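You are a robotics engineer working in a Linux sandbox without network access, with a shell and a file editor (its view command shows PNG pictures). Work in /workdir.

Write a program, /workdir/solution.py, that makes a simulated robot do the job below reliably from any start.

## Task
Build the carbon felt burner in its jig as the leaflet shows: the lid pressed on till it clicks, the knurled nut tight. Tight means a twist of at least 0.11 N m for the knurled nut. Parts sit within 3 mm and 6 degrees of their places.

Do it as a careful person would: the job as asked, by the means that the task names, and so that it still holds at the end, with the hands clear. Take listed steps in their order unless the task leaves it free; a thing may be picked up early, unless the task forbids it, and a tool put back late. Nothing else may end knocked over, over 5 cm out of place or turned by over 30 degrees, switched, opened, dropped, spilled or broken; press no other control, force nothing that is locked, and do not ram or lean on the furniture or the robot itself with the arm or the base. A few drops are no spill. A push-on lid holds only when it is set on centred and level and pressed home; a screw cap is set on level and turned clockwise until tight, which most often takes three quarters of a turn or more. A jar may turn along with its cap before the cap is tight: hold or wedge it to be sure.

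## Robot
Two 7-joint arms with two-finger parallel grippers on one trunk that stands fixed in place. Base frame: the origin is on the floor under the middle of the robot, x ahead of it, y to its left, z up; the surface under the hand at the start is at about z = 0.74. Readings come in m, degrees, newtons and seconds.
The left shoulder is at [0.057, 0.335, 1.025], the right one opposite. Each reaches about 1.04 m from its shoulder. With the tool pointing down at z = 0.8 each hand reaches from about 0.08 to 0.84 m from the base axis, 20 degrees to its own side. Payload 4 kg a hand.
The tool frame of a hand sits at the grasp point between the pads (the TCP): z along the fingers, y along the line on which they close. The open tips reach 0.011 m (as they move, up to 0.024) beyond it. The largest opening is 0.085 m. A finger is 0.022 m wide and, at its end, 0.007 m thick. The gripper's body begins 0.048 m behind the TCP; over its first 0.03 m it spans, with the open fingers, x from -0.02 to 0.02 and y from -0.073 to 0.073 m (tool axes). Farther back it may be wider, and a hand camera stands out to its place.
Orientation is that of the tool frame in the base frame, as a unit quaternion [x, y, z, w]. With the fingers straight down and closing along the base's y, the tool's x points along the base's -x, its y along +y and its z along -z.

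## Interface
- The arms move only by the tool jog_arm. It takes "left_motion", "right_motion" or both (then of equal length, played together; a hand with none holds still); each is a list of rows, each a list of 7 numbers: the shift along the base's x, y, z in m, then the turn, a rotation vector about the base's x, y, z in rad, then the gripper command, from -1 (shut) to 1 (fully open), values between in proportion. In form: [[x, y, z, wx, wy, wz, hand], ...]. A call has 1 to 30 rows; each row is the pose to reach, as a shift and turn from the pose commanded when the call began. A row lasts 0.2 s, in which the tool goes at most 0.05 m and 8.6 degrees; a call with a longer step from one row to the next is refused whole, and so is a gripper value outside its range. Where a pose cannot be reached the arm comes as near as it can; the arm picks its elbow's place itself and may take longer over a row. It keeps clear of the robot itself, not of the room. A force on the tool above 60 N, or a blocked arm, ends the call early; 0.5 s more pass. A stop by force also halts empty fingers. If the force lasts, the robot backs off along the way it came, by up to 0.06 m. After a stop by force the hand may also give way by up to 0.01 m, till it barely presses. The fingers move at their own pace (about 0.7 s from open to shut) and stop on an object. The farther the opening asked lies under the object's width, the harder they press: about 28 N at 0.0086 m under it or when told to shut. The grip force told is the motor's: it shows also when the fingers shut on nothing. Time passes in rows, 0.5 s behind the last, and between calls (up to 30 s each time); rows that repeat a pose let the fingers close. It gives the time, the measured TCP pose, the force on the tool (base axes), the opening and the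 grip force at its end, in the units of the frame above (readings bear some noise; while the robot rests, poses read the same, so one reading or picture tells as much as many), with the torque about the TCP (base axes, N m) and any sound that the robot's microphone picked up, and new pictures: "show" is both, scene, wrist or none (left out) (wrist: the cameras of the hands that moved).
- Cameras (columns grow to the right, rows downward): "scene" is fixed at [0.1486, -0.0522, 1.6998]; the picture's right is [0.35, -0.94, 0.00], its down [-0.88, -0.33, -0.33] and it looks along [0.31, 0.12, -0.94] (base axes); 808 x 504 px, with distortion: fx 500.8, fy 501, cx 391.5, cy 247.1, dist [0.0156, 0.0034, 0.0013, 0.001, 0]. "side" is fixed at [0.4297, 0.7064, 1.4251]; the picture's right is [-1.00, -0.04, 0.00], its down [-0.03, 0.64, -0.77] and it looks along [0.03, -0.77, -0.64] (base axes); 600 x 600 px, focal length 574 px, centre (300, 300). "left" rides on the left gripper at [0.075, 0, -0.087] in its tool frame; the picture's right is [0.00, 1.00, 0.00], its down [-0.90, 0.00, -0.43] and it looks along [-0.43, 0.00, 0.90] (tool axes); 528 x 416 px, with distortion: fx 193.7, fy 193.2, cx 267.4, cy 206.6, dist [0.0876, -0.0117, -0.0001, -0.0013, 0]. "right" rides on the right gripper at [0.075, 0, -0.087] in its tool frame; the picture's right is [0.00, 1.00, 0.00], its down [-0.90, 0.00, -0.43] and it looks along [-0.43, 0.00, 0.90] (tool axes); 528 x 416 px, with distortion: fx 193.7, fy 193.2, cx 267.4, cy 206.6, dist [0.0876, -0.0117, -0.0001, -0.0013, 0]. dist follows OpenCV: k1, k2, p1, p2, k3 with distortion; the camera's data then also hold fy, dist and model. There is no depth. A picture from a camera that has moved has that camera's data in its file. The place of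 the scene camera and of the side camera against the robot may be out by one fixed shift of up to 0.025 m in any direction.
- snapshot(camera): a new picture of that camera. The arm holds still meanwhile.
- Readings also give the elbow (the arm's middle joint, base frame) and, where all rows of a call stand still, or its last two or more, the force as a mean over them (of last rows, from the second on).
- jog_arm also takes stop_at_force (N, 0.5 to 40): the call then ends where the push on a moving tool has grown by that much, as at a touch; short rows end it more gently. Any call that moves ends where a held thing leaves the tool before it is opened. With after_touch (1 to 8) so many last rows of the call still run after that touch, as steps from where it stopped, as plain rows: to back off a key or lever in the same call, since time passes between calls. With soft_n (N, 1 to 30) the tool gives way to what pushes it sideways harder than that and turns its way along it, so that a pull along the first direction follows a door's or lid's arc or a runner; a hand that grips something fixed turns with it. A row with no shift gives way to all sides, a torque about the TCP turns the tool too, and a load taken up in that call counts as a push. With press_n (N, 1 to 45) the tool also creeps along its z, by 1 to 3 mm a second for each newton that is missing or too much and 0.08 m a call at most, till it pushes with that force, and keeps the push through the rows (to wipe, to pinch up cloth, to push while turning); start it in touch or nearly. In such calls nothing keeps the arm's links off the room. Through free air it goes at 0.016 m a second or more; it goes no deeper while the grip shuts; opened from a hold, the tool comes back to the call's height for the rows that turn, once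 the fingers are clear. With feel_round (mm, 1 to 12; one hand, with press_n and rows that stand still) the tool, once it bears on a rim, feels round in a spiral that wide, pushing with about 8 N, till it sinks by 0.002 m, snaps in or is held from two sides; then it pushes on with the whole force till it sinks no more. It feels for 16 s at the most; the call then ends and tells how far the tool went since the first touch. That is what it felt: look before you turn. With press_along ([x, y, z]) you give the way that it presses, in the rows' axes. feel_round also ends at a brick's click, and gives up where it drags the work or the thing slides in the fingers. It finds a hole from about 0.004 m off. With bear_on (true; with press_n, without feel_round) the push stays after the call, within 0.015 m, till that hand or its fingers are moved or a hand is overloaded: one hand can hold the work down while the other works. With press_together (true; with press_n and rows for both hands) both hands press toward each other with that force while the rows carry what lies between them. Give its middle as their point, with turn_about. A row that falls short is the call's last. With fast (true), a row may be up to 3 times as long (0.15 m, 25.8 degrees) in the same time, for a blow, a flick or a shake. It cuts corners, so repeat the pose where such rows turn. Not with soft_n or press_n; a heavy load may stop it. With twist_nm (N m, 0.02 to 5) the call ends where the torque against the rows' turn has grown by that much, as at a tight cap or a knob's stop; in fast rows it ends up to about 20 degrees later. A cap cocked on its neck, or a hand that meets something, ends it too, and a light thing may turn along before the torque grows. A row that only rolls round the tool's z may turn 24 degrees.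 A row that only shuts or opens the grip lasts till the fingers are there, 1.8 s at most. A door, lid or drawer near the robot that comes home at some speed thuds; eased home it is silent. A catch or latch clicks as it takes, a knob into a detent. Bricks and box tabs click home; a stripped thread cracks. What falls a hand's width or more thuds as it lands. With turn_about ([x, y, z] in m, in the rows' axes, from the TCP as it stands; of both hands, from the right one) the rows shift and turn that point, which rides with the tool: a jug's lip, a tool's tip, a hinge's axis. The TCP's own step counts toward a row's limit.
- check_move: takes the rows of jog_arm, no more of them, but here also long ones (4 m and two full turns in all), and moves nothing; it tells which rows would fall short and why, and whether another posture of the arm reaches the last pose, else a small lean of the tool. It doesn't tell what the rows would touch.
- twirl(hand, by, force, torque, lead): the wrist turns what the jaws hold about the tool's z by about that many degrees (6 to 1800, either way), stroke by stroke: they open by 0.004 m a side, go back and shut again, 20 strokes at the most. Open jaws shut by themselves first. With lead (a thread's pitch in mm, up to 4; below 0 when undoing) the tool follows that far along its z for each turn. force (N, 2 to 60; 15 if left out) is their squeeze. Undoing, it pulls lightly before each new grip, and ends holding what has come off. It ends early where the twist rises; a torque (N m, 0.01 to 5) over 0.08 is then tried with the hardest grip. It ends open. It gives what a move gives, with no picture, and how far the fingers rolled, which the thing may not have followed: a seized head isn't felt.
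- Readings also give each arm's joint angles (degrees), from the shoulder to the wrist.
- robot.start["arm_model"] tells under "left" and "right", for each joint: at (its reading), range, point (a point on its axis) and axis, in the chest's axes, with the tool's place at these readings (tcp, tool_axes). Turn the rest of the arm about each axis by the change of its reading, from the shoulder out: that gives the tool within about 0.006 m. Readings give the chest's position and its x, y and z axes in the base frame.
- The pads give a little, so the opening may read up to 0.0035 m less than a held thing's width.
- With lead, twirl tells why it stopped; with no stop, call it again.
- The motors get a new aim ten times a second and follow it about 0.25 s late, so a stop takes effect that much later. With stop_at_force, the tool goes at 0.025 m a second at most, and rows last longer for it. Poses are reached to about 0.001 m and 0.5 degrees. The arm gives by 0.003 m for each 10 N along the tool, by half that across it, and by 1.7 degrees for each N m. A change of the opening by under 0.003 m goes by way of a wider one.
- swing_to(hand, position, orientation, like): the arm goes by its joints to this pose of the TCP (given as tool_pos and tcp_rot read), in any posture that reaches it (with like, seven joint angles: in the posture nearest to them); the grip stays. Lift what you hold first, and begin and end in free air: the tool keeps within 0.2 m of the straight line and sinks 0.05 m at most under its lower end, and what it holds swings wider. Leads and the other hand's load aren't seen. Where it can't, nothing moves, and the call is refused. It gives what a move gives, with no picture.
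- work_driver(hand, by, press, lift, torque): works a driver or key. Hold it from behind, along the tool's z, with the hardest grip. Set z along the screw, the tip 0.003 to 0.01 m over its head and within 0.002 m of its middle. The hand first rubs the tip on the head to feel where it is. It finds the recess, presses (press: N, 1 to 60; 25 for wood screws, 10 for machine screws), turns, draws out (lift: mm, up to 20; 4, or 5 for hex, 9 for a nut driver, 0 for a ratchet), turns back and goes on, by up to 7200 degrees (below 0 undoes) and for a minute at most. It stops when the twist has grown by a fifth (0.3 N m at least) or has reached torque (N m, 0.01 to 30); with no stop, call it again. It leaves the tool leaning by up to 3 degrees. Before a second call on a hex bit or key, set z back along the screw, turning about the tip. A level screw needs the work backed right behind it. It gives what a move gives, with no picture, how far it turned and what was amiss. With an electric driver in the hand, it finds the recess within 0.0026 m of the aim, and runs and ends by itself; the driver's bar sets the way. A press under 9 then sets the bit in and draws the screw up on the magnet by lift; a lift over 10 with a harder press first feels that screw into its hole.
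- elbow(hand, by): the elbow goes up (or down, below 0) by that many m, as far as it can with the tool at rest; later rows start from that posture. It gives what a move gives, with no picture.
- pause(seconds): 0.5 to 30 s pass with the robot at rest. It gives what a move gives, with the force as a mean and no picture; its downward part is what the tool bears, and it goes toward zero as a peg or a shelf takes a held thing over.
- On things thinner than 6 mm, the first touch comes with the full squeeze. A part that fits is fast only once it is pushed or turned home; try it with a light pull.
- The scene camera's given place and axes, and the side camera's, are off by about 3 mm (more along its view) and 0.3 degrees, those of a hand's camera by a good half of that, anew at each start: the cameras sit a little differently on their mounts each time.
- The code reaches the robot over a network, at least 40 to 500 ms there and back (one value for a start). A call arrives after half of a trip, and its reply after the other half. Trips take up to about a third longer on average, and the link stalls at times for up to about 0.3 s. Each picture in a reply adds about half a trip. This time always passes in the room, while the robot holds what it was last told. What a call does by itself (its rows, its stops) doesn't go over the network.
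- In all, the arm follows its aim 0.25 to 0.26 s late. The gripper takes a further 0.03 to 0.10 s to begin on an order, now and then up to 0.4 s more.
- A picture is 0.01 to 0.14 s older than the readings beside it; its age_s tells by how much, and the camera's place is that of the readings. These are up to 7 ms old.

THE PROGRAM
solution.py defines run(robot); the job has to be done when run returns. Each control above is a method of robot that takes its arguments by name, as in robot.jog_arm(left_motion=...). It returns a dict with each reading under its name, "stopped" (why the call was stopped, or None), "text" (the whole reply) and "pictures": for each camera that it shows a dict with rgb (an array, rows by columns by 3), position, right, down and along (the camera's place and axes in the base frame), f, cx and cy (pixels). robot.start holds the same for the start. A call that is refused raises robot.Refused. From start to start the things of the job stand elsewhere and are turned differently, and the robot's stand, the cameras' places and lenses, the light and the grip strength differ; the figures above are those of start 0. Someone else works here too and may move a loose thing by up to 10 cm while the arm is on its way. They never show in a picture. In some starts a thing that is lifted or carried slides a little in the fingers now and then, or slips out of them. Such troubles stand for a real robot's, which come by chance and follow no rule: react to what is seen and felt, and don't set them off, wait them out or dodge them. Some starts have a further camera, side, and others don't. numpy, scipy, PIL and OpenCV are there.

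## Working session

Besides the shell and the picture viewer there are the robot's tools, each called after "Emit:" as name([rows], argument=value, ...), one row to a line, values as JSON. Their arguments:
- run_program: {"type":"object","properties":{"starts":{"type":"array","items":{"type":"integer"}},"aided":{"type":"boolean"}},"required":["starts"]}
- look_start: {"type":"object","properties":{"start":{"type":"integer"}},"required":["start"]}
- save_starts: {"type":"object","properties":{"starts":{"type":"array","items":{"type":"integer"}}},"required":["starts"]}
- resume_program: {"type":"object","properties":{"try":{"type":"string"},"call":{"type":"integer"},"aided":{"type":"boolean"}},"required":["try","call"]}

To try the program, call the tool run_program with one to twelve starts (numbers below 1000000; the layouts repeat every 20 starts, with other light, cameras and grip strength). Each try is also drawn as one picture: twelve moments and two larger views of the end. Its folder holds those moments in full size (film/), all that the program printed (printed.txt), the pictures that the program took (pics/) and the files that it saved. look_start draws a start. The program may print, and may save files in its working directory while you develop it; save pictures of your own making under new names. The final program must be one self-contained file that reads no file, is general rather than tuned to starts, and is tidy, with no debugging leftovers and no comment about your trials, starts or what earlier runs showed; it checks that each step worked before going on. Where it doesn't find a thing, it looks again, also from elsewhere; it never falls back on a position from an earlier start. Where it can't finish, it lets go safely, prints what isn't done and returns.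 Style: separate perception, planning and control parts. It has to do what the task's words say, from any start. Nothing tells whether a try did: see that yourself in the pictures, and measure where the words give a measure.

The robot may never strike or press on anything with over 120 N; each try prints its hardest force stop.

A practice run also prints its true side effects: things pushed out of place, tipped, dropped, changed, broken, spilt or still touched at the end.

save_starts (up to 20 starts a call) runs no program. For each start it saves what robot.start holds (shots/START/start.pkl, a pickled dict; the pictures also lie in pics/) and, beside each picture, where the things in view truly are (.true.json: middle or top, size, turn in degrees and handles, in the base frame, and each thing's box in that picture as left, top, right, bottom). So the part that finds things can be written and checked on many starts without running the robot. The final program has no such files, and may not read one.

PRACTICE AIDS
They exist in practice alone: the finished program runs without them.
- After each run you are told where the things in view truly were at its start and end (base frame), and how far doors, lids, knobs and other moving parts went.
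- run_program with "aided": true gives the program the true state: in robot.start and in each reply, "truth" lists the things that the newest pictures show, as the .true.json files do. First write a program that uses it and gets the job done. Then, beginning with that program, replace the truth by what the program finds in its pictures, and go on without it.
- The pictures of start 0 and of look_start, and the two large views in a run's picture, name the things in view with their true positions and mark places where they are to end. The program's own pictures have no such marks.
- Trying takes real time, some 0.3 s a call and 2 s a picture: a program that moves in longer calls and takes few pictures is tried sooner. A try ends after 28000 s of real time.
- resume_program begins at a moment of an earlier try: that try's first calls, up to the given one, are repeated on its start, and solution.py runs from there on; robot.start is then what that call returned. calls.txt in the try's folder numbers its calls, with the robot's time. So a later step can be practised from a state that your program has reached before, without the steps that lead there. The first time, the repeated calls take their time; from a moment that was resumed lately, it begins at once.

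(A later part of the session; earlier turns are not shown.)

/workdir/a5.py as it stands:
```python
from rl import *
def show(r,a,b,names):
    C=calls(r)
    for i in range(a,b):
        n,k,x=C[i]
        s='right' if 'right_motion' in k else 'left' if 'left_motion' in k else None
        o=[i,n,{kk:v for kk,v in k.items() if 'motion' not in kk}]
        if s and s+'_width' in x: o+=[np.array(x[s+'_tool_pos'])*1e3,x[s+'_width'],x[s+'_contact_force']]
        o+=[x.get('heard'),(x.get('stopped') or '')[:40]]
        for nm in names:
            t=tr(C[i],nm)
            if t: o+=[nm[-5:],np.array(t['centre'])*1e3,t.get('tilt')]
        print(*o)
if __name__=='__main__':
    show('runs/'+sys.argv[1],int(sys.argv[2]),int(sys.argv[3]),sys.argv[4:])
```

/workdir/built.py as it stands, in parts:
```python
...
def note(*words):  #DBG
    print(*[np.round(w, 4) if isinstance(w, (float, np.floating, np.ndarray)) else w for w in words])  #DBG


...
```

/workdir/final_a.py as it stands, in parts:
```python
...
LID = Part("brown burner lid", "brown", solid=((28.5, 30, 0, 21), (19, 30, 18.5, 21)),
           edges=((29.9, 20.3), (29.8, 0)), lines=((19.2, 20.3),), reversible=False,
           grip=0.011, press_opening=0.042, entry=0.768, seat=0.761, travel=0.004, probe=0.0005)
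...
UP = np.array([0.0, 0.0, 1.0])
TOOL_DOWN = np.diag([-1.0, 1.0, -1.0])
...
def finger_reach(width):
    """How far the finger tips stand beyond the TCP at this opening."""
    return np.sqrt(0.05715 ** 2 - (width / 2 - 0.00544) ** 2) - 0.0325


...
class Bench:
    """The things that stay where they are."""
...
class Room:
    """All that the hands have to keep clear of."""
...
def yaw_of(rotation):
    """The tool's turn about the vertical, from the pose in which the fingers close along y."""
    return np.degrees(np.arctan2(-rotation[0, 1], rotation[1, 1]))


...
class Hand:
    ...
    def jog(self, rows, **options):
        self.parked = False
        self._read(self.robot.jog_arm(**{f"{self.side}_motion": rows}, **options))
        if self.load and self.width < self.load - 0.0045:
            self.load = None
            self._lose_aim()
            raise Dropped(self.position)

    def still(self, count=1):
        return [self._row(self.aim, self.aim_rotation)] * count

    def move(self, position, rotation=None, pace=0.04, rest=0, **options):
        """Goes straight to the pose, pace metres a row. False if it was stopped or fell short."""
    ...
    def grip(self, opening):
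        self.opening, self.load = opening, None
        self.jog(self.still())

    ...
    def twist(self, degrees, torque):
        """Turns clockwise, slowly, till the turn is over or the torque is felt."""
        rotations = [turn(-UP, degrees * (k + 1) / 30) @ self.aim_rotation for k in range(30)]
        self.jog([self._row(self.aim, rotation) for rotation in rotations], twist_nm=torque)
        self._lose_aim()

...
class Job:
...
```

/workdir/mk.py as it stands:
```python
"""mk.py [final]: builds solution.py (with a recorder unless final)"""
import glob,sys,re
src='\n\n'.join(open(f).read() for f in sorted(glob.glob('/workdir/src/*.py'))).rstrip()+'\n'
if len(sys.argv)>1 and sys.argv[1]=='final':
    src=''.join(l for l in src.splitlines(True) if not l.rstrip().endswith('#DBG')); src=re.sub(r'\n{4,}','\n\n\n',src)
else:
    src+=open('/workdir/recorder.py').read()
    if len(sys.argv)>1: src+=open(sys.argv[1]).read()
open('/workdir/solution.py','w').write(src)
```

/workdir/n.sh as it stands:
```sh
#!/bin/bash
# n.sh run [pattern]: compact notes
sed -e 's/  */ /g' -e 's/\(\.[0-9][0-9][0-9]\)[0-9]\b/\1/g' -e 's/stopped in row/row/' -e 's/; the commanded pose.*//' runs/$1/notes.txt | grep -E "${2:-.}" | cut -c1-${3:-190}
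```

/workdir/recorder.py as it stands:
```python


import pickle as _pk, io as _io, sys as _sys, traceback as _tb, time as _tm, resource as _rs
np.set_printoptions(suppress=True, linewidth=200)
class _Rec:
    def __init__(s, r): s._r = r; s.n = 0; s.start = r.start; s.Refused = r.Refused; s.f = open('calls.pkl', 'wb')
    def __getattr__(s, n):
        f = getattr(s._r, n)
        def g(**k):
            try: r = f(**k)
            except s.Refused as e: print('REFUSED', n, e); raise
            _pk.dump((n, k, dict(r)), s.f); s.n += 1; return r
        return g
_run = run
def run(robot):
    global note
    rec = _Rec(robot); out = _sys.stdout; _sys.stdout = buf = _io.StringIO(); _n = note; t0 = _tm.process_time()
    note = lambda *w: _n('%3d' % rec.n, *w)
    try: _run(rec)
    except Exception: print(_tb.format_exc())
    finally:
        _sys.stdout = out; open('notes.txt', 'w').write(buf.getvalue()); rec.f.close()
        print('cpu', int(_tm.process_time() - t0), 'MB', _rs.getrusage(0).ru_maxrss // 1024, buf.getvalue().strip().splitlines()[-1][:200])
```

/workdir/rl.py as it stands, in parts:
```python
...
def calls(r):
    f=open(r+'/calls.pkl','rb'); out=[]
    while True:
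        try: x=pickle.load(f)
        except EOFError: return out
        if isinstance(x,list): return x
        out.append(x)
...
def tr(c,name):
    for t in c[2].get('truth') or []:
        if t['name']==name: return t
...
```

```bash
cd /workdir; for s in 211 215; do echo == $s; awk '{d=$2-p; p=$2; n=$4; if(n=="jog_arm") n=sprintf("%.1f",d); else if(n=="snapshot") n="[S"$1"]"; else if (n=="check_move") n="c"; printf "%s ",n}' runs/023_start$s/calls.txt | fold -w 220; echo; ls runs/023_start$s/pics | grep png | wc -l; done; ls runs/023_start211/pics | head -4; python3 a5.py 016_start67 236 247 'brown burner lid'
```

```text
== 211
swing_to swing_to 2.6 [S4] 3.5 [S6] 2.3 [S8] 2.7 [S10] 2.7 [S12] 2.2 [S14] 4.4 2.6 [S17] 2.1 [S19] 1.9 [S21] 1.9 [S23] 1.2 1.0 swing_to 2.6 [S28] 2.3 [S30] 2.3 [S32] 2.7 [S34] 2.7 [S36] 2.1 [S38] 4.3 2.6 [S41] 2.1 [S43] 
1.9 [S45] 2.2 [S47] 4.4 1.2 [S50] 0.9 1.2 1.2 [S54] 30.9 1.2 swing_to 3.0 1.4 [S60] 1.5 1.2 1.4 [S64] c c 1.8 1.0 1.2 2.9 1.2 1.0 [S73] 1.6 1.2 3.2 [S77] 1.3 1.2 6.6 2.7 1.0 1.4 1.2 1.8 4.4 2.2 1.8 1.0 1.2 [S91] 0.9 1.2 
1.2 [S95] 1.1 1.8 1.4 [S99] 1.1 1.4 1.4 [S103] c c 1.1 1.0 1.3 3.0 1.7 1.1 [S112] 1.6 1.2 2.8 [S116] 1.3 2.2 5.6 1.1 1.4 0.8 2.0 3.0 2.2 1.4 0.8 1.1 1.2 [S130] 0.9 1.2 1.2 [S134] 1.0 1.2 swing_to 2.3 1.4 [S140] 1.1 1.4 1
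.4 [S144] c c 1.0 1.1 1.0 3.0 1.5 1.0 [S153] 1.6 1.2 2.6 [S157] 1.3 2.6 1.5 18.4 1.1 1.4 1.4 0.8 1.6 2.9 1.2 1.5 0.8 1.0 1.2 [S173] 0.9 1.2 1.4 [S177] 0.9 1.2 1.4 [S181] 1.3 1.2 1.2 [S185] c c 0.8 2.0 1.0 3.1 1.5 1.0 [S1
94] 1.5 1.3 2.4 [S198] 1.5 2.6 1.5 3.8 1.1 1.0 1.6 0.8 1.6 3.0 2.3 1.4 1.4 1.0 1.2 [S214] 0.9 1.2 1.2 [S218] 1.0 1.4 1.4 [S222] 1.1 1.2 1.5 [S226] c c 1.0 1.0 1.3 2.8 1.0 1.0 [S235] 1.6 1.4 2.4 [S239] 1.6 3.2 1.4 1.0 1.5
 0.9 1.6 2.9 2.0 2.2 1.2 1.1 0.8 1.2 swing_to 2.3 1.5 [S257] 1.1 1.2 1.4 [S261] 2.5 1.0 1.4 [S265] 1.1 1.2 1.4 [S269] 1.1 2.6 1.4 [S273] c c 1.0 1.6 1.2 2.8 1.1 1.0 1.4 1.2 3.0 1.3 2.4 2.0 1.0 1.8 1.0 1.1 1.4 [S293] 1.1 
1.4 1.4 [S297] c c 1.1 1.1 1.2 2.9 1.5 1.0 [S306] 1.6 1.2 1.7 1.6 [S311] 1.7 [S313] 1.7 [S315] 7.6 1.4 [S318] 1.9 1.9 1.5 [S322] c c 1.8 2.0 1.2 2.8 1.7 1.0 [S331] 1.5 1.2 2.5 [S335] 1.6 1.4 4.2 1.1 1.6 0.8 1.6 2.4 2.1 1
.2 0.9 1.2 swing_to 2.1 1.4 [S351] 1.1 1.3 1.4 [S355] c c 1.0 3.0 1.2 3.1 1.5 1.0 [S364] 1.6 1.4 3.4 [S368] 1.0 c 1.8 1.2 2.4 2.0 1.1 1.8 1.1 1.1 1.4 [S380] 1.1 1.2 1.4 [S384] c c 1.0 1.1 1.2 2.8 1.5 1.0 [S393] 1.6 1.2 1
.6 [S397] 1.7 [S399] 1.7 [S401] 6.9 1.4 [S404] 1.1 1.2 1.4 [S408] c c 1.6 1.0 1.3 3.1 1.7 1.0 [S417] 1.6 1.2 2.0 [S421] 1.0 c 1.8 1.2 2.4 1.9 1.0 1.8 1.0 1.2 1.4 [S433] 1.3 1.2 1.4 [S437] c c 1.0 1.0 1.3 2.8 1.5 1.0 [S44
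6] 1.6 1.4 2.2 [S450] 1.1 c 1.8 1.3 2.4 1.8 1.0 1.9 1.0 1.0 1.4 [S462] 1.3 1.2 1.4 [S466] c c 1.0 1.2 1.2 3.0 1.7 1.0 [S475] 1.6 1.2 2.2 [S479] 1.4 1.4 3.6 10.5 1.5 1.0 1.2 0.8 1.7 2.0 1.9 1.2 1.4 2.4 2.1 [S495] 1.1 1.2 
1.5 [S499] c c 1.5 1.0 1.3 3.0 1.0 1.0 [S508] 1.6 1.7 1.8 [S512] 2.4 [S514] 1.7 [S516] 2.4 1.4 [S519] 1.2 1.3 1.4 [S523] c c 1.5 1.0 1.2 2.8 1.2 1.1 [S532] 1.5 1.5 2.2 [S536] 1.5 1.2 1.8 1.4 twirl 1.4 1.0 twirl 0.8 1.2 0
.8 1.2 swing_to 3.0 0.8 1.6 1.4 2.0 1.0 1.8 2.2 1.1 2.6 0.8 0.8 0.8 0.8 0.9 0.8 0.8 0.8 0.8 0.8 1.1 1.6 1.0 1.0 6.2 0.8 0.8 0.8 0.8 0.9 0.8 1.5 0.8 1.6 0.8 1.1 2.2 1.0 1.2 1.1 0.8 0.8 0.8 0.8 0.8 0.8 0.9 0.8 1.0 1.3 1.2 
0.8 1.3 swing_to 
101
== 215
swing_to swing_to 2.8 [S4] 3.9 [S6] 2.6 [S8] 3.0 [S10] 2.9 [S12] 2.5 [S14] 4.3 2.8 [S17] 2.1 [S19] 2.2 [S21] 2.2 [S23] 1.4 1.3 swing_to 2.8 [S28] 2.8 [S30] 2.6 [S32] 2.9 [S34] 3.0 [S36] 2.4 [S38] 4.8 2.8 [S41] 2.2 [S43] 
2.2 [S45] 2.1 [S47] 4.5 1.4 [S50] 1.2 1.4 1.4 [S54] 27.8 1.3 swing_to 2.5 1.6 [S60] 1.6 1.4 1.4 [S64] c c 1.0 1.1 1.3 3.3 1.4 1.2 [S73] 1.8 1.2 2.2 [S77] 1.7 1.4 6.9 2.6 1.1 1.6 1.5 2.0 4.6 2.2 2.0 1.7 1.5 [S91] 1.2 1.5 
1.4 [S95] 1.2 1.4 swing_to 3.7 1.6 [S101] 2.1 1.4 1.6 [S105] c c 1.3 1.2 1.5 2.9 2.0 1.2 [S114] 1.8 1.5 2.8 [S118] 1.5 2.5 5.9 1.2 1.6 1.0 2.2 3.2 2.6 1.5 1.5 1.3 1.4 [S132] 1.2 1.5 1.4 [S136] 1.2 1.7 1.7 [S140] 1.3 2.2 
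2.4 [S144] c c 1.2 1.2 1.4 2.9 1.9 1.2 [S153] 2.1 1.6 2.7 [S157] 1.6 2.8 5.2 1.2 1.8 1.0 2.0 3.0 2.1 1.7 1.5 1.3 1.4 [S171] 1.3 1.6 1.4 [S175] 1.4 1.6 swing_to 3.2 2.3 [S181] 1.3 1.4 1.6 [S185] 2.4 2.0 [S188] 1.9 [S190] 
2.1 [S192] 10.9 1.6 [S195] 1.5 1.5 1.6 [S199] c c 1.3 1.2 1.2 3.1 1.8 1.2 [S208] 1.9 1.4 2.6 [S212] 1.6 2.9 2.1 9.1 1.2 1.2 1.8 1.1 1.8 3.3 2.3 1.6 1.5 1.2 1.4 [S228] 1.1 1.4 1.4 [S232] 1.3 1.5 swing_to 3.8 2.4 [S238] 1.
4 1.4 1.7 [S242] c c 1.2 1.2 1.5 3.0 1.9 1.2 [S251] 1.9 1.3 2.7 [S255] 1.9 3.4 1.6 1.3 1.6 1.0 1.8 2.9 2.1 2.4 1.4 1.5 1.1 2.2 1.7 [S271] 1.4 1.4 1.6 [S275] c c 1.3 1.3 1.4 3.2 2.1 1.2 [S284] 1.8 1.4 3.2 [S288] 1.8 1.5 4
.5 17.4 1.2 1.6 1.8 1.0 2.0 2.5 1.6 1.4 1.6 2.4 1.5 [S304] 1.4 1.4 1.7 [S308] c c 1.7 1.2 1.5 3.1 1.9 1.7 1.2 1.7 [S319] 1.3 1.4 1.6 [S323] c c 1.2 1.2 1.5 3.2 1.7 1.3 [S332] 1.8 1.6 3.3 [S336] 1.7 1.4 3.8 1.2 1.4 1.0 1.
8 2.5 2.0 1.4 1.0 2.2 swing_to 2.9 1.6 [S352] 1.4 1.6 1.5 [S356] c c 1.2 1.2 1.3 3.1 1.3 1.3 [S365] 1.9 1.4 2.4 [S369] 1.8 1.4 2.0 1.5 twirl 1.5 1.2 twirl 1.6 1.3 twirl 0.9 1.5 1.0 1.4 swing_to 3.1 1.0 1.8 1.6 2.1 1.1 3.
9 2.4 1.3 4.9 1.0 1.0 1.0 1.0 1.0 1.0 1.0 1.0 1.0 1.0 1.4 2.2 1.2 1.4 9.5 1.0 1.0 1.1 1.0 1.0 1.0 1.0 1.0 1.0 1.0 1.3 2.6 1.2 1.6 2.9 1.1 1.0 1.0 1.0 1.1 1.0 1.2 1.5 1.4 1.0 1.6 swing_to 
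73
000_left.json
000_left.png
000_right.json
000_right.png
236 jog_arm {'stop_at_force': 4} [424.3 -50.5 799.2] 0.0601 [-0.4, -0.6, -0.3] None  r lid [425. -50. 780.] 0
237 jog_arm {'stop_at_force': 4} [424.8 -49.8 791.1] 0.0601 [-0.6, -0.6, 3.2] None  r lid [426. -50. 773.] 0
238 jog_arm {} [424.9 -50.  790.2] 0.0699 [0.0, 0.6, -0.4] snap  r lid [426. -50. 773.] 0
239 jog_arm {} [424.4 -50.3 839.5] 0.0699 [-0.2, -0.4, 0.4] None  r lid [426. -50. 773.] 0
240 jog_arm {} [424.4 -50.1 839.6] 0.0699 [-0.1, 0.6, 0.8] None  r lid [426. -50. 773.] 0
241 jog_arm {} [425.  -49.7 838.7] 0.0419 [-0.3, 0.4, -0.7] None  r lid [426. -50. 773.] 0
242 jog_arm {'stop_at_force': 3} [424.9 -50.5 808.9] 0.0419 [-0.4, 0.5, 0.4] None  r lid [426. -50. 773.] 0
243 jog_arm {'stop_at_force': 3} [425.3 -49.7 805.4] 0.0419 [-0.2, -0.4, 1.0] None stopped in row 7 (right hand): the force r lid [426. -50. 773.] 0
244 jog_arm {'press_n': 22} [425.2 -48.8 804.7] 0.0437 [-2.9, -3.3, 20.0] None  r lid [426. -50. 773.] 0
245 jog_arm {} [424.2 -49.  814.8] 0.0421 [-0.4, 0.6, 1.4] None stopped in row 3 (right hand): the held  r lid [426. -50. 773.] 0
246 jog_arm {} [424.3 -49.1 838.2] 0.0421 [-1.0, 0.4, 0.7] None  r lid [426. -50. 773.] 0
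```

```bash
cd /workdir; sed -n '239,252p' runs/023_start211/calls.txt | tr '\n' ';'; echo; ./n.sh 016_start67 'twirl|tighten|touch|wind' 140 | tail -8; python3 - <<'E'
from rl import *
C=calls('runs/016_start67')
last=None
for i in range(225,len(C)):
    o=[(n[-5:],round(t['centre'][2]*1e3),t.get('turn',t.get('yaw'))) for n in ('brown burner lid','gauze cover','brass flame spreader','knurled nut') if (t:=tr(C[i],n))]
    if o!=last and (i>300 or i<250): print(i,C[i][0],o)
    last=o
print(tr(C[240],'brown burner lid'))
E
cat > solution.py <<'E'
def run(robot):
    r = robot.start
    print([l for l in r['text'].splitlines() if not l.startswith(('left', 'chest', 'right_joint', 'right_elbow'))])
    for t in r.get('truth') or []:
        if any(k in t['name'] for k in ('lid', 'gauze', 'nut', 'spreader', 'wick')): print(t['name'], t['centre'], {k: v for k, v in t.items() if k in ('tilt', 'turn', 'yaw')})
E
```

```text
239 374.3 s snapshot;240 375.9 s jog_arm;241 379.1 s jog_arm;242 380.5 s jog_arm;243 381.5 s jog_arm;244 383.0 s jog_arm;245 383.9 s jog_arm;246 385.5 s jog_arm;247 388.4 s jog_arm;248 390.4 s jog_arm;249 392.6 s jog_arm;250 393.8 s jog_arm;251 394.9 s jog_arm;252 395.7 s jog_arm;
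205 touch [-0.150 -0.046 -0.491 ] [-0.2 -0.4 -0.2]
244 touch [0.150 0.269 0.909 ] [-0.2 -0.4 1. ]
279 touch [ 0.050 -0.230 0.794] [-0.1 -0.4 0.3]
341 touch [-0.249 -0.330 0.752] [ 0.5 1.1 -0.5]
370 twirl [ 0.425 -0.049 0.831] ['time: 580.3', 'fingers rolled: 1030.0', 'strokes: 6']
373 twirl [ 0.425 -0.050 0.832] ['time: 661.9', 'fingers rolled: 870.0', 'strokes: 7', 'stopped: the twist at the wrist rose to the torque a
383 touch [ 0.350 -0.030 0.368] [-0.4 -0.6 1. ]
388 tighten 0.2 True 0.019 [-0.03 0. -0.05] -5.616 row 3 (right hand): the torque grew by the amount asked
225 jog_arm [('r lid', 750, 135.0), ('cover', 756, -107.0), ('eader', 745, 154.0), ('d nut', 758, -80.0)]
228 jog_arm [('r lid', 751, 135.0), ('cover', 756, -107.0), ('eader', 745, 154.0), ('d nut', 758, -80.0)]
231 jog_arm [('r lid', 770, 135.0), ('cover', 756, -107.0), ('eader', 745, 154.0), ('d nut', 758, -80.0)]
232 jog_arm [('r lid', 846, 135.0), ('cover', 756, -107.0), ('eader', 745, 154.0), ('d nut', 758, -80.0)]
235 jog_arm [('r lid', 829, 135.0), ('cover', 756, -107.0), ('eader', 745, 154.0), ('d nut', 758, -80.0)]
236 jog_arm [('r lid', 780, 135.0), ('cover', 756, -107.0), ('eader', 745, 154.0), ('d nut', 758, -80.0)]
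237 jog_arm [('r lid', 773, 135.0), ('cover', 756, -107.0), ('eader', 745, 154.0), ('d nut', 758, -80.0)]
328 jog_arm [('r lid', 773, 135.0), ('cover', 788, -107.0), ('eader', 765, 154.0), ('d nut', 758, -80.0)]
329 jog_arm [('r lid', 773, 135.0), ('cover', 788, -107.0), ('eader', 842, 154.0), ('d nut', 758, -80.0)]
330 jog_arm [('r lid', 773, 135.0), ('cover', 788, -107.0), ('eader', 843, 153.0), ('d nut', 758, -80.0)]
332 jog_arm [('r lid', 773, 135.0), ('cover', 788, -107.0), ('eader', 826, 153.0), ('d nut', 758, -80.0)]
333 jog_arm [('r lid', 773, 135.0), ('cover', 788, -107.0), ('eader', 816, 153.0), ('d nut', 758, -80.0)]
334 jog_arm [('r lid', 773, 135.0), ('cover', 788, -107.0), ('eader', 797, 153.0), ('d nut', 758, -80.0)]
340 jog_arm [('r lid', 773, 135.0), ('cover', 788, -106.0), ('eader', 797, 153.0), ('d nut', 758, -80.0)]
361 jog_arm [('r lid', 773, 135.0), ('cover', 788, -106.0), ('eader', 797, 153.0), ('d nut', 779, -80.0)]
362 jog_arm [('r lid', 773, 135.0), ('cover', 788, -106.0), ('eader', 797, 153.0), ('d nut', 845, -80.0)]
363 jog_arm [('r lid', 773, 135.0), ('cover', 788, -106.0), ('eader', 797, 153.0), ('d nut', 843, -80.0)]
365 jog_arm [('r lid', 773, 135.0), ('cover', 788, -106.0), ('eader', 797, 153.0), ('d nut', 825, -80.0)]
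366 jog_arm [('r lid', 773, 135.0), ('cover', 788, -106.0), ('eader', 797, 153.0), ('d nut', 815, -80.0)]
367 jog_arm [('r lid', 773, 135.0), ('cover', 788, -106.0), ('eader', 797, 153.0), ('d nut', 812, -80.0)]
369 twirl [('r lid', 773, 134.0), ('cover', 788, -107.0), ('eader', 797, 153.0), ('d nut', 810, -28.0)]
372 twirl [('r lid', 773, 133.0), ('cover', 787, -109.0), ('eader', 797, 151.0), ('d nut', 808, 145.0)]
387 jog_arm [('r lid', 773, 131.0), ('cover', 787, -111.0), ('eader', 797, 149.0), ('d nut', 808, 139.0)]
{'name': 'brown burner lid', 'centre': [0.426, -0.05, 0.773], 'size': [0.06, 0.06, 0.021], 'yaw': 135.0, 'tilt': 0, 'foot_top_z': [0.762, 0.783]}
```

Emit:
resume_program(try="023_start211", call=243, aided=true)

```text
start 211: the program ran to its end; ended at 397 s after 0 calls; force stops 0; side effects: none; picture: runs/025_start211/film.png
truly, at the start (base frame, m): brass core tube middle [0.298, 0.19, 0.756], turned -9.0 degrees; carbon felt coil middle [0.237, 0.024, 0.752], turned -33.0 degrees; drilled inner wall middle [0.274, -0.178, 0.764], turned -161.0 degrees; white wick ring middle [0.411, -0.143, 0.763], turned 56.0 degrees; gauze cover middle [0.365, 0.164, 0.755], turned -67.0 degrees; brass flame spreader middle [0.303, -0.274, 0.745], turned -17.0 degrees; brown burner lid middle [0.578, -0.016, 0.75], turned 23.0 degrees; knurled nut middle [0.564, -0.102, 0.746], turned 25.0 degrees; burner tin middle [0.425, -0.05, 0.78], turned -90.0 degrees; felt burner project board middle [0.395, -0.05, 0.752], turned -90.0 degrees; red lead middle [0.534, 0.41, 0.743]; red plug middle [0.652, 0.38, 0.746], turned -90.0 degrees; red plug middle [0.652, 0.44, 0.746], turned -90.0 degrees; felt burner leaflet middle [0.75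, -0.002, 0.873], turned -91.0 degrees; grey lead middle [0.534, 0.55, 0.742]
truly, at the end (base frame, m): brass core tube middle [0.424, -0.05, 0.772], turned 130.0 degrees; carbon felt coil middle [0.424, -0.049, 0.768], turned 5.0 degrees; drilled inner wall middle [0.425, -0.05, 0.768], turned -164.0 degrees; white wick ring middle [0.424, -0.05, 0.767], turned 106.0 degrees; gauze cover middle [0.365, 0.164, 0.755], turned -67.0 degrees; brass flame spreader middle [0.303, -0.274, 0.745], turned -17.0 degrees; brown burner lid middle [0.424, -0.05, 0.773], turned 24.0 degrees; knurled nut middle [0.564, -0.102, 0.746], turned 25.0 degrees; burner tin middle [0.425, -0.05, 0.78], turned -90.0 degrees; felt burner project board middle [0.395, -0.05, 0.752], turned -90.0 degrees; felt burner leaflet middle [0.75, -0.002, 0.873], turned -91.0 degrees; red lead middle [0.534, 0.41, 0.743]; grey lead middle [0.534, 0.55, 0.742]; red plug middle [0.652, 0.38, 0.746], turned -90.0 degrees; red plug middle [0.652, 0.44, 0.746], turned -90.0 degrees
['time: 397.2', 'right_tool_pos: [0.4187, -0.0512, 0.7945]', 'right_tcp_rot: [-0.032, 0.999, 0.006, -0.001]', 'right_contact_force: [0.9, -0.7, 0.1]', 'right_mean force: [-0.39, -0.04, 0.51]', 'right_torque: [0.0, -0.02, -0.02]', 'right_width: 0.0705', 'right_grasp_force: 0.1', "right joints allow a turn about the tool's z of: [360.0, -80.0]"]
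white wick ring [0.424, -0.05, 0.767] {'yaw': 106.0, 'tilt': 0}
gauze cover [0.365, 0.164, 0.755] {'yaw': -67.0, 'tilt': 31}
brass flame spreader [0.303, -0.274, 0.745] {'yaw': -17.0, 'tilt': 0}
brown burner lid [0.424, -0.05, 0.773] {'yaw': 24.0, 'tilt': 0}
knurled nut [0.564, -0.102, 0.746] {'yaw': 25.0, 'tilt': 0}
```

Emit:
resume_program(try="023_start211", call=249, aided=true)

```text
start 211: the program ran to its end; ended at 408 s after 0 calls; force stops 0; side effects: fb lid is still touched; picture: runs/026_start211/film.png
truly, at the start (base frame, m): brass core tube middle [0.298, 0.19, 0.756], turned -9.0 degrees; carbon felt coil middle [0.237, 0.024, 0.752], turned -33.0 degrees; drilled inner wall middle [0.274, -0.178, 0.764], turned -161.0 degrees; white wick ring middle [0.411, -0.143, 0.763], turned 56.0 degrees; gauze cover middle [0.365, 0.164, 0.755], turned -67.0 degrees; brass flame spreader middle [0.303, -0.274, 0.745], turned -17.0 degrees; brown burner lid middle [0.578, -0.016, 0.75], turned 23.0 degrees; knurled nut middle [0.564, -0.102, 0.746], turned 25.0 degrees; burner tin middle [0.425, -0.05, 0.78], turned -90.0 degrees; felt burner project board middle [0.395, -0.05, 0.752], turned -90.0 degrees; red lead middle [0.534, 0.41, 0.743]; red plug middle [0.652, 0.38, 0.746], turned -90.0 degrees; red plug middle [0.652, 0.44, 0.746], turned -90.0 degrees; felt burner leaflet middle [0.75, -0.002, 0.873], turned -91.0 degrees; grey lead middle [0.534, 0.55, 0.742]
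truly, at the end (base frame, m): brass core tube middle [0.424, -0.049, 0.772], turned 130.0 degrees; carbon felt coil middle [0.424, -0.049, 0.768], turned 5.0 degrees; drilled inner wall middle [0.425, -0.049, 0.768], turned -164.0 degrees; white wick ring middle [0.425, -0.05, 0.767], turned 106.0 degrees; gauze cover middle [0.365, 0.164, 0.755], turned -67.0 degrees; brass flame spreader middle [0.303, -0.274, 0.745], turned -17.0 degrees; brown burner lid middle [0.425, -0.049, 0.771], turned 23.0 degrees; knurled nut middle [0.564, -0.102, 0.746], turned 25.0 degrees; burner tin middle [0.425, -0.049, 0.78], turned -90.0 degrees; felt burner project board middle [0.395, -0.05, 0.752], turned -90.0 degrees; felt burner leaflet middle [0.75, -0.002, 0.873], turned -91.0 degrees; red lead middle [0.534, 0.41, 0.743]; grey lead middle [0.534, 0.55, 0.742]; red plug middle [0.652, 0.38, 0.746], turned -90.0 degrees; red plug middle [0.652, 0.44, 0.746], turned -90.0 degrees
['time: 408.4', 'right_tool_pos: [0.4194, -0.0514, 0.8036]', 'right_tcp_rot: [-0.036, 0.999, 0.003, 0.001]', 'right_contact_force: [-2.9, -4.7, 21.9]', 'right_mean force: [-3.69, -3.36, 19.0]', 'right_torque: [-0.3, 0.03, -0.04]', 'right_width: 0.0437', 'right_grasp_force: 5.4', "right joints allow a turn about the tool's z of: [360.0, -80.0]", 'heard: snap']
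white wick ring [0.425, -0.05, 0.767] {'yaw': 106.0, 'tilt': 0}
gauze cover [0.365, 0.164, 0.755] {'yaw': -67.0, 'tilt': 31}
brass flame spreader [0.303, -0.274, 0.745] {'yaw': -17.0, 'tilt': 0}
brown burner lid [0.425, -0.049, 0.771] {'yaw': 23.0, 'tilt': 0}
knurled nut [0.564, -0.102, 0.746] {'yaw': 25.0, 'tilt': 0}
```

Emit:
resume_program(try="023_start211", call=252, aided=true)

```text
start 211: the program ran to its end; ended at 412 s after 0 calls; force stops 0; side effects: none; picture: runs/027_start211/film.png
truly, at the start (base frame, m): brass core tube middle [0.298, 0.19, 0.756], turned -9.0 degrees; carbon felt coil middle [0.237, 0.024, 0.752], turned -33.0 degrees; drilled inner wall middle [0.274, -0.178, 0.764], turned -161.0 degrees; white wick ring middle [0.411, -0.143, 0.763], turned 56.0 degrees; gauze cover middle [0.365, 0.164, 0.755], turned -67.0 degrees; brass flame spreader middle [0.303, -0.274, 0.745], turned -17.0 degrees; brown burner lid middle [0.578, -0.016, 0.75], turned 23.0 degrees; knurled nut middle [0.564, -0.102, 0.746], turned 25.0 degrees; burner tin middle [0.425, -0.05, 0.78], turned -90.0 degrees; felt burner project board middle [0.395, -0.05, 0.752], turned -90.0 degrees; red lead middle [0.534, 0.41, 0.743]; red plug middle [0.652, 0.38, 0.746], turned -90.0 degrees; red plug middle [0.652, 0.44, 0.746], turned -90.0 degrees; felt burner leaflet middle [0.75, -0.002, 0.873], turned -91.0 degrees; grey lead middle [0.534, 0.55, 0.742]
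truly, at the end (base frame, m): brass core tube middle [0.424, -0.049, 0.772], turned 130.0 degrees; carbon felt coil middle [0.424, -0.049, 0.768], turned 5.0 degrees; drilled inner wall middle [0.425, -0.049, 0.768], turned -164.0 degrees; white wick ring middle [0.425, -0.05, 0.767], turned 106.0 degrees; gauze cover middle [0.365, 0.164, 0.755], turned -67.0 degrees; brass flame spreader middle [0.303, -0.274, 0.745], turned -17.0 degrees; brown burner lid middle [0.425, -0.049, 0.771], turned 23.0 degrees; knurled nut middle [0.564, -0.102, 0.746], turned 25.0 degrees; burner tin middle [0.425, -0.049, 0.78], turned -90.0 degrees; felt burner project board middle [0.395, -0.05, 0.752], turned -90.0 degrees; felt burner leaflet middle [0.75, -0.002, 0.873], turned -91.0 degrees; red lead middle [0.534, 0.41, 0.743]; grey lead middle [0.534, 0.55, 0.742]; red plug middle [0.652, 0.38, 0.746], turned -90.0 degrees; red plug middle [0.652, 0.44, 0.746], turned -90.0 degrees
['time: 411.5', 'right_tool_pos: [0.4194, -0.0519, 0.8601]', 'right_tcp_rot: [-0.03, 1.0, 0.005, 0.0]', 'right_contact_force: [0.7, -0.7, 0.3]', 'right_torque: [0.11, 0.02, 0.01]', 'right_width: 0.0414', 'right_grasp_force: 0.0', "right joints allow a turn about the tool's z of: [360.0, -90.0]"]
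white wick ring [0.425, -0.05, 0.767] {'yaw': 106.0, 'tilt': 0}
gauze cover [0.365, 0.164, 0.755] {'yaw': -67.0, 'tilt': 31}
brass flame spreader [0.303, -0.274, 0.745] {'yaw': -17.0, 'tilt': 0}
brown burner lid [0.425, -0.049, 0.771] {'yaw': 23.0, 'tilt': 0}
knurled nut [0.564, -0.102, 0.746] {'yaw': 25.0, 'tilt': 0}
```

Emit:
resume_program(try="023_start211", call=540, aided=true)

```text
start 211: the program ran to its end; ended at 820 s after 0 calls; force stops 0; side effects: fb nut is still touched; picture: runs/028_start211/film.png
truly, at the start (base frame, m): brass core tube middle [0.298, 0.19, 0.756], turned -9.0 degrees; carbon felt coil middle [0.237, 0.024, 0.752], turned -33.0 degrees; drilled inner wall middle [0.274, -0.178, 0.764], turned -161.0 degrees; white wick ring middle [0.411, -0.143, 0.763], turned 56.0 degrees; gauze cover middle [0.365, 0.164, 0.755], turned -67.0 degrees; brass flame spreader middle [0.303, -0.274, 0.745], turned -17.0 degrees; brown burner lid middle [0.578, -0.016, 0.75], turned 23.0 degrees; knurled nut middle [0.564, -0.102, 0.746], turned 25.0 degrees; burner tin middle [0.425, -0.05, 0.78], turned -90.0 degrees; felt burner project board middle [0.395, -0.05, 0.752], turned -90.0 degrees; red lead middle [0.534, 0.41, 0.743]; red plug middle [0.652, 0.38, 0.746], turned -90.0 degrees; red plug middle [0.652, 0.44, 0.746], turned -90.0 degrees; felt burner leaflet middle [0.75, -0.002, 0.873], turned -91.0 degrees; grey lead middle [0.534, 0.55, 0.742]
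truly, at the end (base frame, m): brass core tube middle [0.425, -0.051, 0.772], turned 144.0 degrees; carbon felt coil middle [0.425, -0.05, 0.768], turned 8.0 degrees; drilled inner wall middle [0.425, -0.049, 0.768], turned -163.0 degrees; white wick ring middle [0.425, -0.05, 0.767], turned 107.0 degrees; gauze cover middle [0.418, -0.132, 0.756], turned -115.0 degrees; brass flame spreader middle [0.46, -0.172, 0.757], turned 75.0 degrees; brown burner lid middle [0.425, -0.05, 0.771], turned 23.0 degrees; knurled nut middle [0.428, -0.052, 0.814], turned 36.0 degrees; burner tin middle [0.425, -0.05, 0.78], turned -90.0 degrees; felt burner project board middle [0.395, -0.05, 0.752], turned -90.0 degrees; felt burner leaflet middle [0.75, -0.002, 0.873], turned -91.0 degrees; red lead middle [0.534, 0.41, 0.743]; grey lead middle [0.534, 0.55, 0.742]; red plug middle [0.652, 0.38, 0.746], turned -90.0 degrees; red plug middle [0.652, 0.44, 0.746], turned -90.0 degrees
['time: 819.5', 'right_tool_pos: [0.4281, -0.0518, 0.8333]', 'right_tcp_rot: [-0.004, 1.0, -0.008, 0.001]', 'right_contact_force: [-1.3, -0.6, 3.3]', 'right_mean force: [-0.66, -0.67, 3.49]', 'right_torque: [-0.03, 0.01, 0.01]', 'right_width: 0.0194', 'right_grasp_force: 21.1', "right joints allow a turn about the tool's z of: [360.0, -90.0]"]
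white wick ring [0.425, -0.05, 0.767] {'yaw': 107.0, 'tilt': 0}
gauze cover [0.418, -0.132, 0.756] {'yaw': -115.0, 'tilt': 0}
brass flame spreader [0.46, -0.172, 0.757] {'yaw': 75.0, 'tilt': 0}
brown burner lid [0.425, -0.05, 0.771] {'yaw': 23.0, 'tilt': 0}
knurled nut [0.428, -0.052, 0.814] {'yaw': 36.0, 'tilt': 1}
```

```bash
cd /workdir; cat > x_lid.py <<'E'

def _run(robot):
    job = Job(robot); hand = min(job.hands.values(), key=lambda h: h.position[2])
    def lid():
        t = [t for t in hand.reply.get('truth') or [] if t['name'] == LID.name]
        return (t[0]['centre'], t[0]['foot_top_z'], t[0]['yaw'], t[0]['tilt']) if t else None
    def say(*w): note(*w, 'z', round(hand.position[2] * 1e3, 1), 'F', hand.force, 'Tz', hand.torque[2], hand.reply.get('heard'), (hand.reply['stopped'] or '')[-50:-25], lid())
    tin = np.r_[lid()[0][:2], 0]; job.lookout.room = Room(Bench(tin, 0, tin)); hand.opening = hand.width
    hand.move(np.r_[hand.aim[:2], 0.84], pace=0.012); say('start')
    def press(force):
        top = tin + (LID.seat + LID.height + finger_reach(LID.press_opening)) * UP
        hand.move(np.r_[tin[:2], 0.84], TOOL_DOWN, pace=0.012); hand.opening = LID.press_opening; hand.move(hand.aim, rest=4)
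        hand.move(top + 0.004 * UP, pace=0.003, stop_at_force=3); hand.move(top - 0.005 * UP, pace=0.001, stop_at_force=3); say('touch', round((hand.position - top)[2] * 1e3, 1))
        for f in force:
            hand.press(f, rows=8); say('press', f, round((hand.position - top)[2] * 1e3, 1))
        hand.move(np.r_[hand.aim[:2], 0.84], pace=0.012); say('off')
    def pull(forces, twist=False):
        hand.move(np.r_[tin[:2], 0.84], TOOL_DOWN, pace=0.012); hand.opening = 0.072; hand.move(hand.aim, rest=4)
        at = tin + (LID.seat + LID.height - LID.grip + finger_reach(0.06)) * UP
        hand.move(at, pace=0.004, rest=1, stop_at_force=4); hand.grip(0.051); hand.jog(hand.still(2)); say('gripped', hand.width)
        if twist: hand.twist(12, 0.25); say('twist', yaw_of(hand.rotation))
        for mm in forces:
            hand.move(at + mm / 1e3 * UP, pace=0.001, rest=2); say('pull', mm)
            if hand.force[2] > -1.5 and mm > 1.5: break
        hand.move(at, pace=0.001, stop_at_force=3); say('back')
        hand.grip(0.072); say('open'); hand.move(np.r_[tin[:2], 0.84], pace=0.012); say('up')
    for step in PLAN: eval(step)
E
cp x_lid.py x_lid1.py; echo "PLAN=['pull([1,2,3])','press([22,32,42])','pull([1,2,3,4,5,6,8,10,12])','press([22])','pull([1,2,3])']" >> x_lid1.py; python3 mk.py x_lid1.py
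```

```text
(no output)
```

Emit:
resume_program(try="016_start67", call=246, aided=true)

```text
start 67: the program ran to its end; ended at 456 s after 49 calls; force stops 0; side effects: none; picture: runs/029_start67/film.png
truly, at the start (base frame, m): brass core tube middle [0.52, 0.0, 0.768], turned -64.0 degrees; carbon felt coil middle [0.561, 0.097, 0.752], turned -129.0 degrees; drilled inner wall middle [0.465, 0.203, 0.752], turned -35.0 degrees; white wick ring middle [0.293, -0.164, 0.763], turned -73.0 degrees; gauze cover middle [0.295, 0.086, 0.756], turned -107.0 degrees; brass flame spreader middle [0.231, -0.257, 0.745], turned 154.0 degrees; brown burner lid middle [0.558, -0.188, 0.75], turned 135.0 degrees; knurled nut middle [0.373, -0.208, 0.758], turned -80.0 degrees; burner tin middle [0.425, -0.05, 0.78], turned -90.0 degrees; felt burner project board middle [0.395, -0.05, 0.752], turned -90.0 degrees; red lead middle [0.534, 0.41, 0.743]; red plug middle [0.652, 0.38, 0.746], turned -90.0 degrees; felt burner leaflet middle [0.739, -0.044, 0.873], turned -97.0 degrees; red plug middle [0.652, 0.44, 0.746], turned -90.0 degrees; grey plug middle [0.651, 0.52, 0.745], turned -90.0 degrees
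truly, at the end (base frame, m): brass core tube middle [0.425, -0.05, 0.772], turned -64.0 degrees; carbon felt coil middle [0.425, -0.05, 0.768], turned -131.0 degrees; drilled inner wall middle [0.425, -0.05, 0.768], turned -82.0 degrees; white wick ring middle [0.424, -0.05, 0.767], turned -73.0 degrees; gauze cover middle [0.295, 0.086, 0.756], turned -107.0 degrees; brass flame spreader middle [0.231, -0.257, 0.745], turned 154.0 degrees; brown burner lid middle [0.425, -0.05, 0.771], turned 135.0 degrees; knurled nut middle [0.373, -0.208, 0.758], turned -80.0 degrees; burner tin middle [0.425, -0.05, 0.78], turned -90.0 degrees; felt burner project board middle [0.395, -0.05, 0.752], turned -90.0 degrees; felt burner leaflet middle [0.739, -0.044, 0.873], turned -97.0 degrees; red lead middle [0.534, 0.41, 0.743]; grey lead middle [0.534, 0.55, 0.742]; red plug middle [0.652, 0.38, 0.746], turned -90.0 degrees; red plug middle [0.652, 0.44, 0.746], turned -90.0 degrees
cpu 0 MB 80  49 up z 839.2 F [ 0.2 -0.5 -1.1] Tz 0.01 None  ([0.425, -0.05, 0.771], [0.761, 0.782], 135.0, 0)
```

```bash
cd /workdir; ./n.sh 029_start67 . 170
```

```text
 1 start z 840.6 F [ 1. -0.1 -0.8] Tz 0.01 None ([0.425, -0.05, 0.771], [0.761, 0.782], 135.0, 0)
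 6 gripped 0.06 z 790.5 F [-1.1 1.1 1.6] Tz -0.02 None ([0.425, -0.05, 0.771], [0.761, 0.782], 135.0, 0)
 7 pull 1 z 790.9 F [-2.2 -0.5 -1.3] Tz -0.01 None ([0.426, -0.05, 0.772], [0.761, 0.782], 135.0, 0)
 8 pull 2 z 791.2 F [-0.2 0.1 -1.9] Tz 0.01 None ([0.425, -0.05, 0.772], [0.762, 0.783], 135.0, 0)
 9 pull 3 z 792.2 F [-0.3 -0.6 -1.1] Tz 0.01 None ([0.425, -0.05, 0.773], [0.762, 0.784], 135.0, 0)
 10 back z 790.7 F [-0.1 -1.3 -0.3] Tz 0.01 None es on the row's line, as ([0.425, -0.049, 0.771], [0.761, 0.782], 135.0, 0)
 11 open z 790.6 F [ 0.6 -0.2 -0.8] Tz -0.01 None ([0.425, -0.049, 0.771], [0.761, 0.782], 135.0, 0)
 12 up z 840.5 F [-0.3 0.2 -0.7] Tz -0.04 None ([0.425, -0.049, 0.771], [0.761, 0.782], 135.0, 0)
 16 touch -0.3 z 804.2 F [ 0.3 -0.3 0.2] Tz -0.02 None es on the row's line, as ([0.425, -0.049, 0.771], [0.761, 0.782], 135.0, 0)
 17 press 22 -0.9 z 803.6 F [-3. -2.7 22.4] Tz -0.02 None ([0.425, -0.049, 0.771], [0.761, 0.782], 135.0, 0)
 18 press 32 -1.2 z 803.3 F [-6. -3.3 32.2] Tz -0.07 None ([0.425, -0.049, 0.771], [0.761, 0.782], 135.0, 0)
 19 press 42 -1.6 z 802.9 F [-6.1 -5. 43. ] Tz -0.06 None ([0.426, -0.049, 0.771], [0.761, 0.782], 135.0, 0)
 21 off z 840.0 F [ 0.9 0.4 -0.4] Tz 0.0 None ([0.425, -0.049, 0.771], [0.761, 0.782], 135.0, 0)
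 26 gripped 0.059 z 790.8 F [-0.4 -0.4 -0.4] Tz -0.01 None ([0.425, -0.05, 0.771], [0.761, 0.782], 135.0, 0)
 27 pull 1 z 791.4 F [-0.4 -0.3 -1.6] Tz -0.01 None ([0.425, -0.05, 0.772], [0.762, 0.783], 135.0, 0)
 28 pull 2 z 793.2 F [-2.1 1.3 -1.9] Tz -0.04 None ([0.426, -0.05, 0.774], [0.763, 0.784], 135.0, 0)
 29 pull 3 z 793.7 F [-0.5 0.9 -1.1] Tz 0.01 None ([0.425, -0.05, 0.774], [0.764, 0.785], 135.0, 0)
 30 back z 790.8 F [ 0.5 -0.8 -0.5] Tz 0.04 None ([0.425, -0.05, 0.771], [0.761, 0.782], 135.0, 0)
 31 open z 790.8 F [-0.4 0.1 0.6] Tz -0.01 None ([0.425, -0.05, 0.771], [0.761, 0.782], 135.0, 0)
 32 up z 840.6 F [-0.2 -0.2 -0.3] Tz 0.01 None ([0.425, -0.05, 0.771], [0.761, 0.782], 135.0, 0)
 36 touch -0.5 z 804.0 F [-0.2 -0.8 1.6] Tz 0.01 None es on the row's line, as ([0.425, -0.05, 0.771], [0.761, 0.782], 135.0, 0)
 37 press 22 -0.9 z 803.6 F [-2.3 -1.6 22.4] Tz -0.03 None ([0.425, -0.05, 0.771], [0.761, 0.782], 135.0, 0)
 39 off z 841.3 F [ 0.4 -0.6 -0.1] Tz 0.0 None ([0.425, -0.05, 0.771], [0.761, 0.782], 135.0, 0)
 44 gripped 0.060 z 790.3 F [-0.4 0.5 2.6] Tz -0.02 None ([0.425, -0.05, 0.771], [0.761, 0.782], 135.0, 0)
 45 pull 1 z 790.4 F [ 0.9 -0.7 0.3] Tz -0.02 None ([0.425, -0.05, 0.771], [0.761, 0.782], 135.0, 0)
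 46 pull 2 z 791.8 F [ 0.9 -0.6 -0.5] Tz 0.01 None ([0.425, -0.05, 0.773], [0.762, 0.784], 135.0, 0)
 47 back z 790.6 F [-0.6 -0.4 -0.1] Tz 0.04 None ([0.425, -0.05, 0.771], [0.761, 0.782], 135.0, 0)
 48 open z 790.6 F [ 0. -0.7 0.6] Tz 0.01 None ([0.425, -0.05, 0.771], [0.761, 0.782], 135.0, 0)
 49 up z 839.2 F [ 0.2 -0.5 -1.1] Tz 0.01 None ([0.425, -0.05, 0.771], [0.761, 0.782], 135.0, 0)
```

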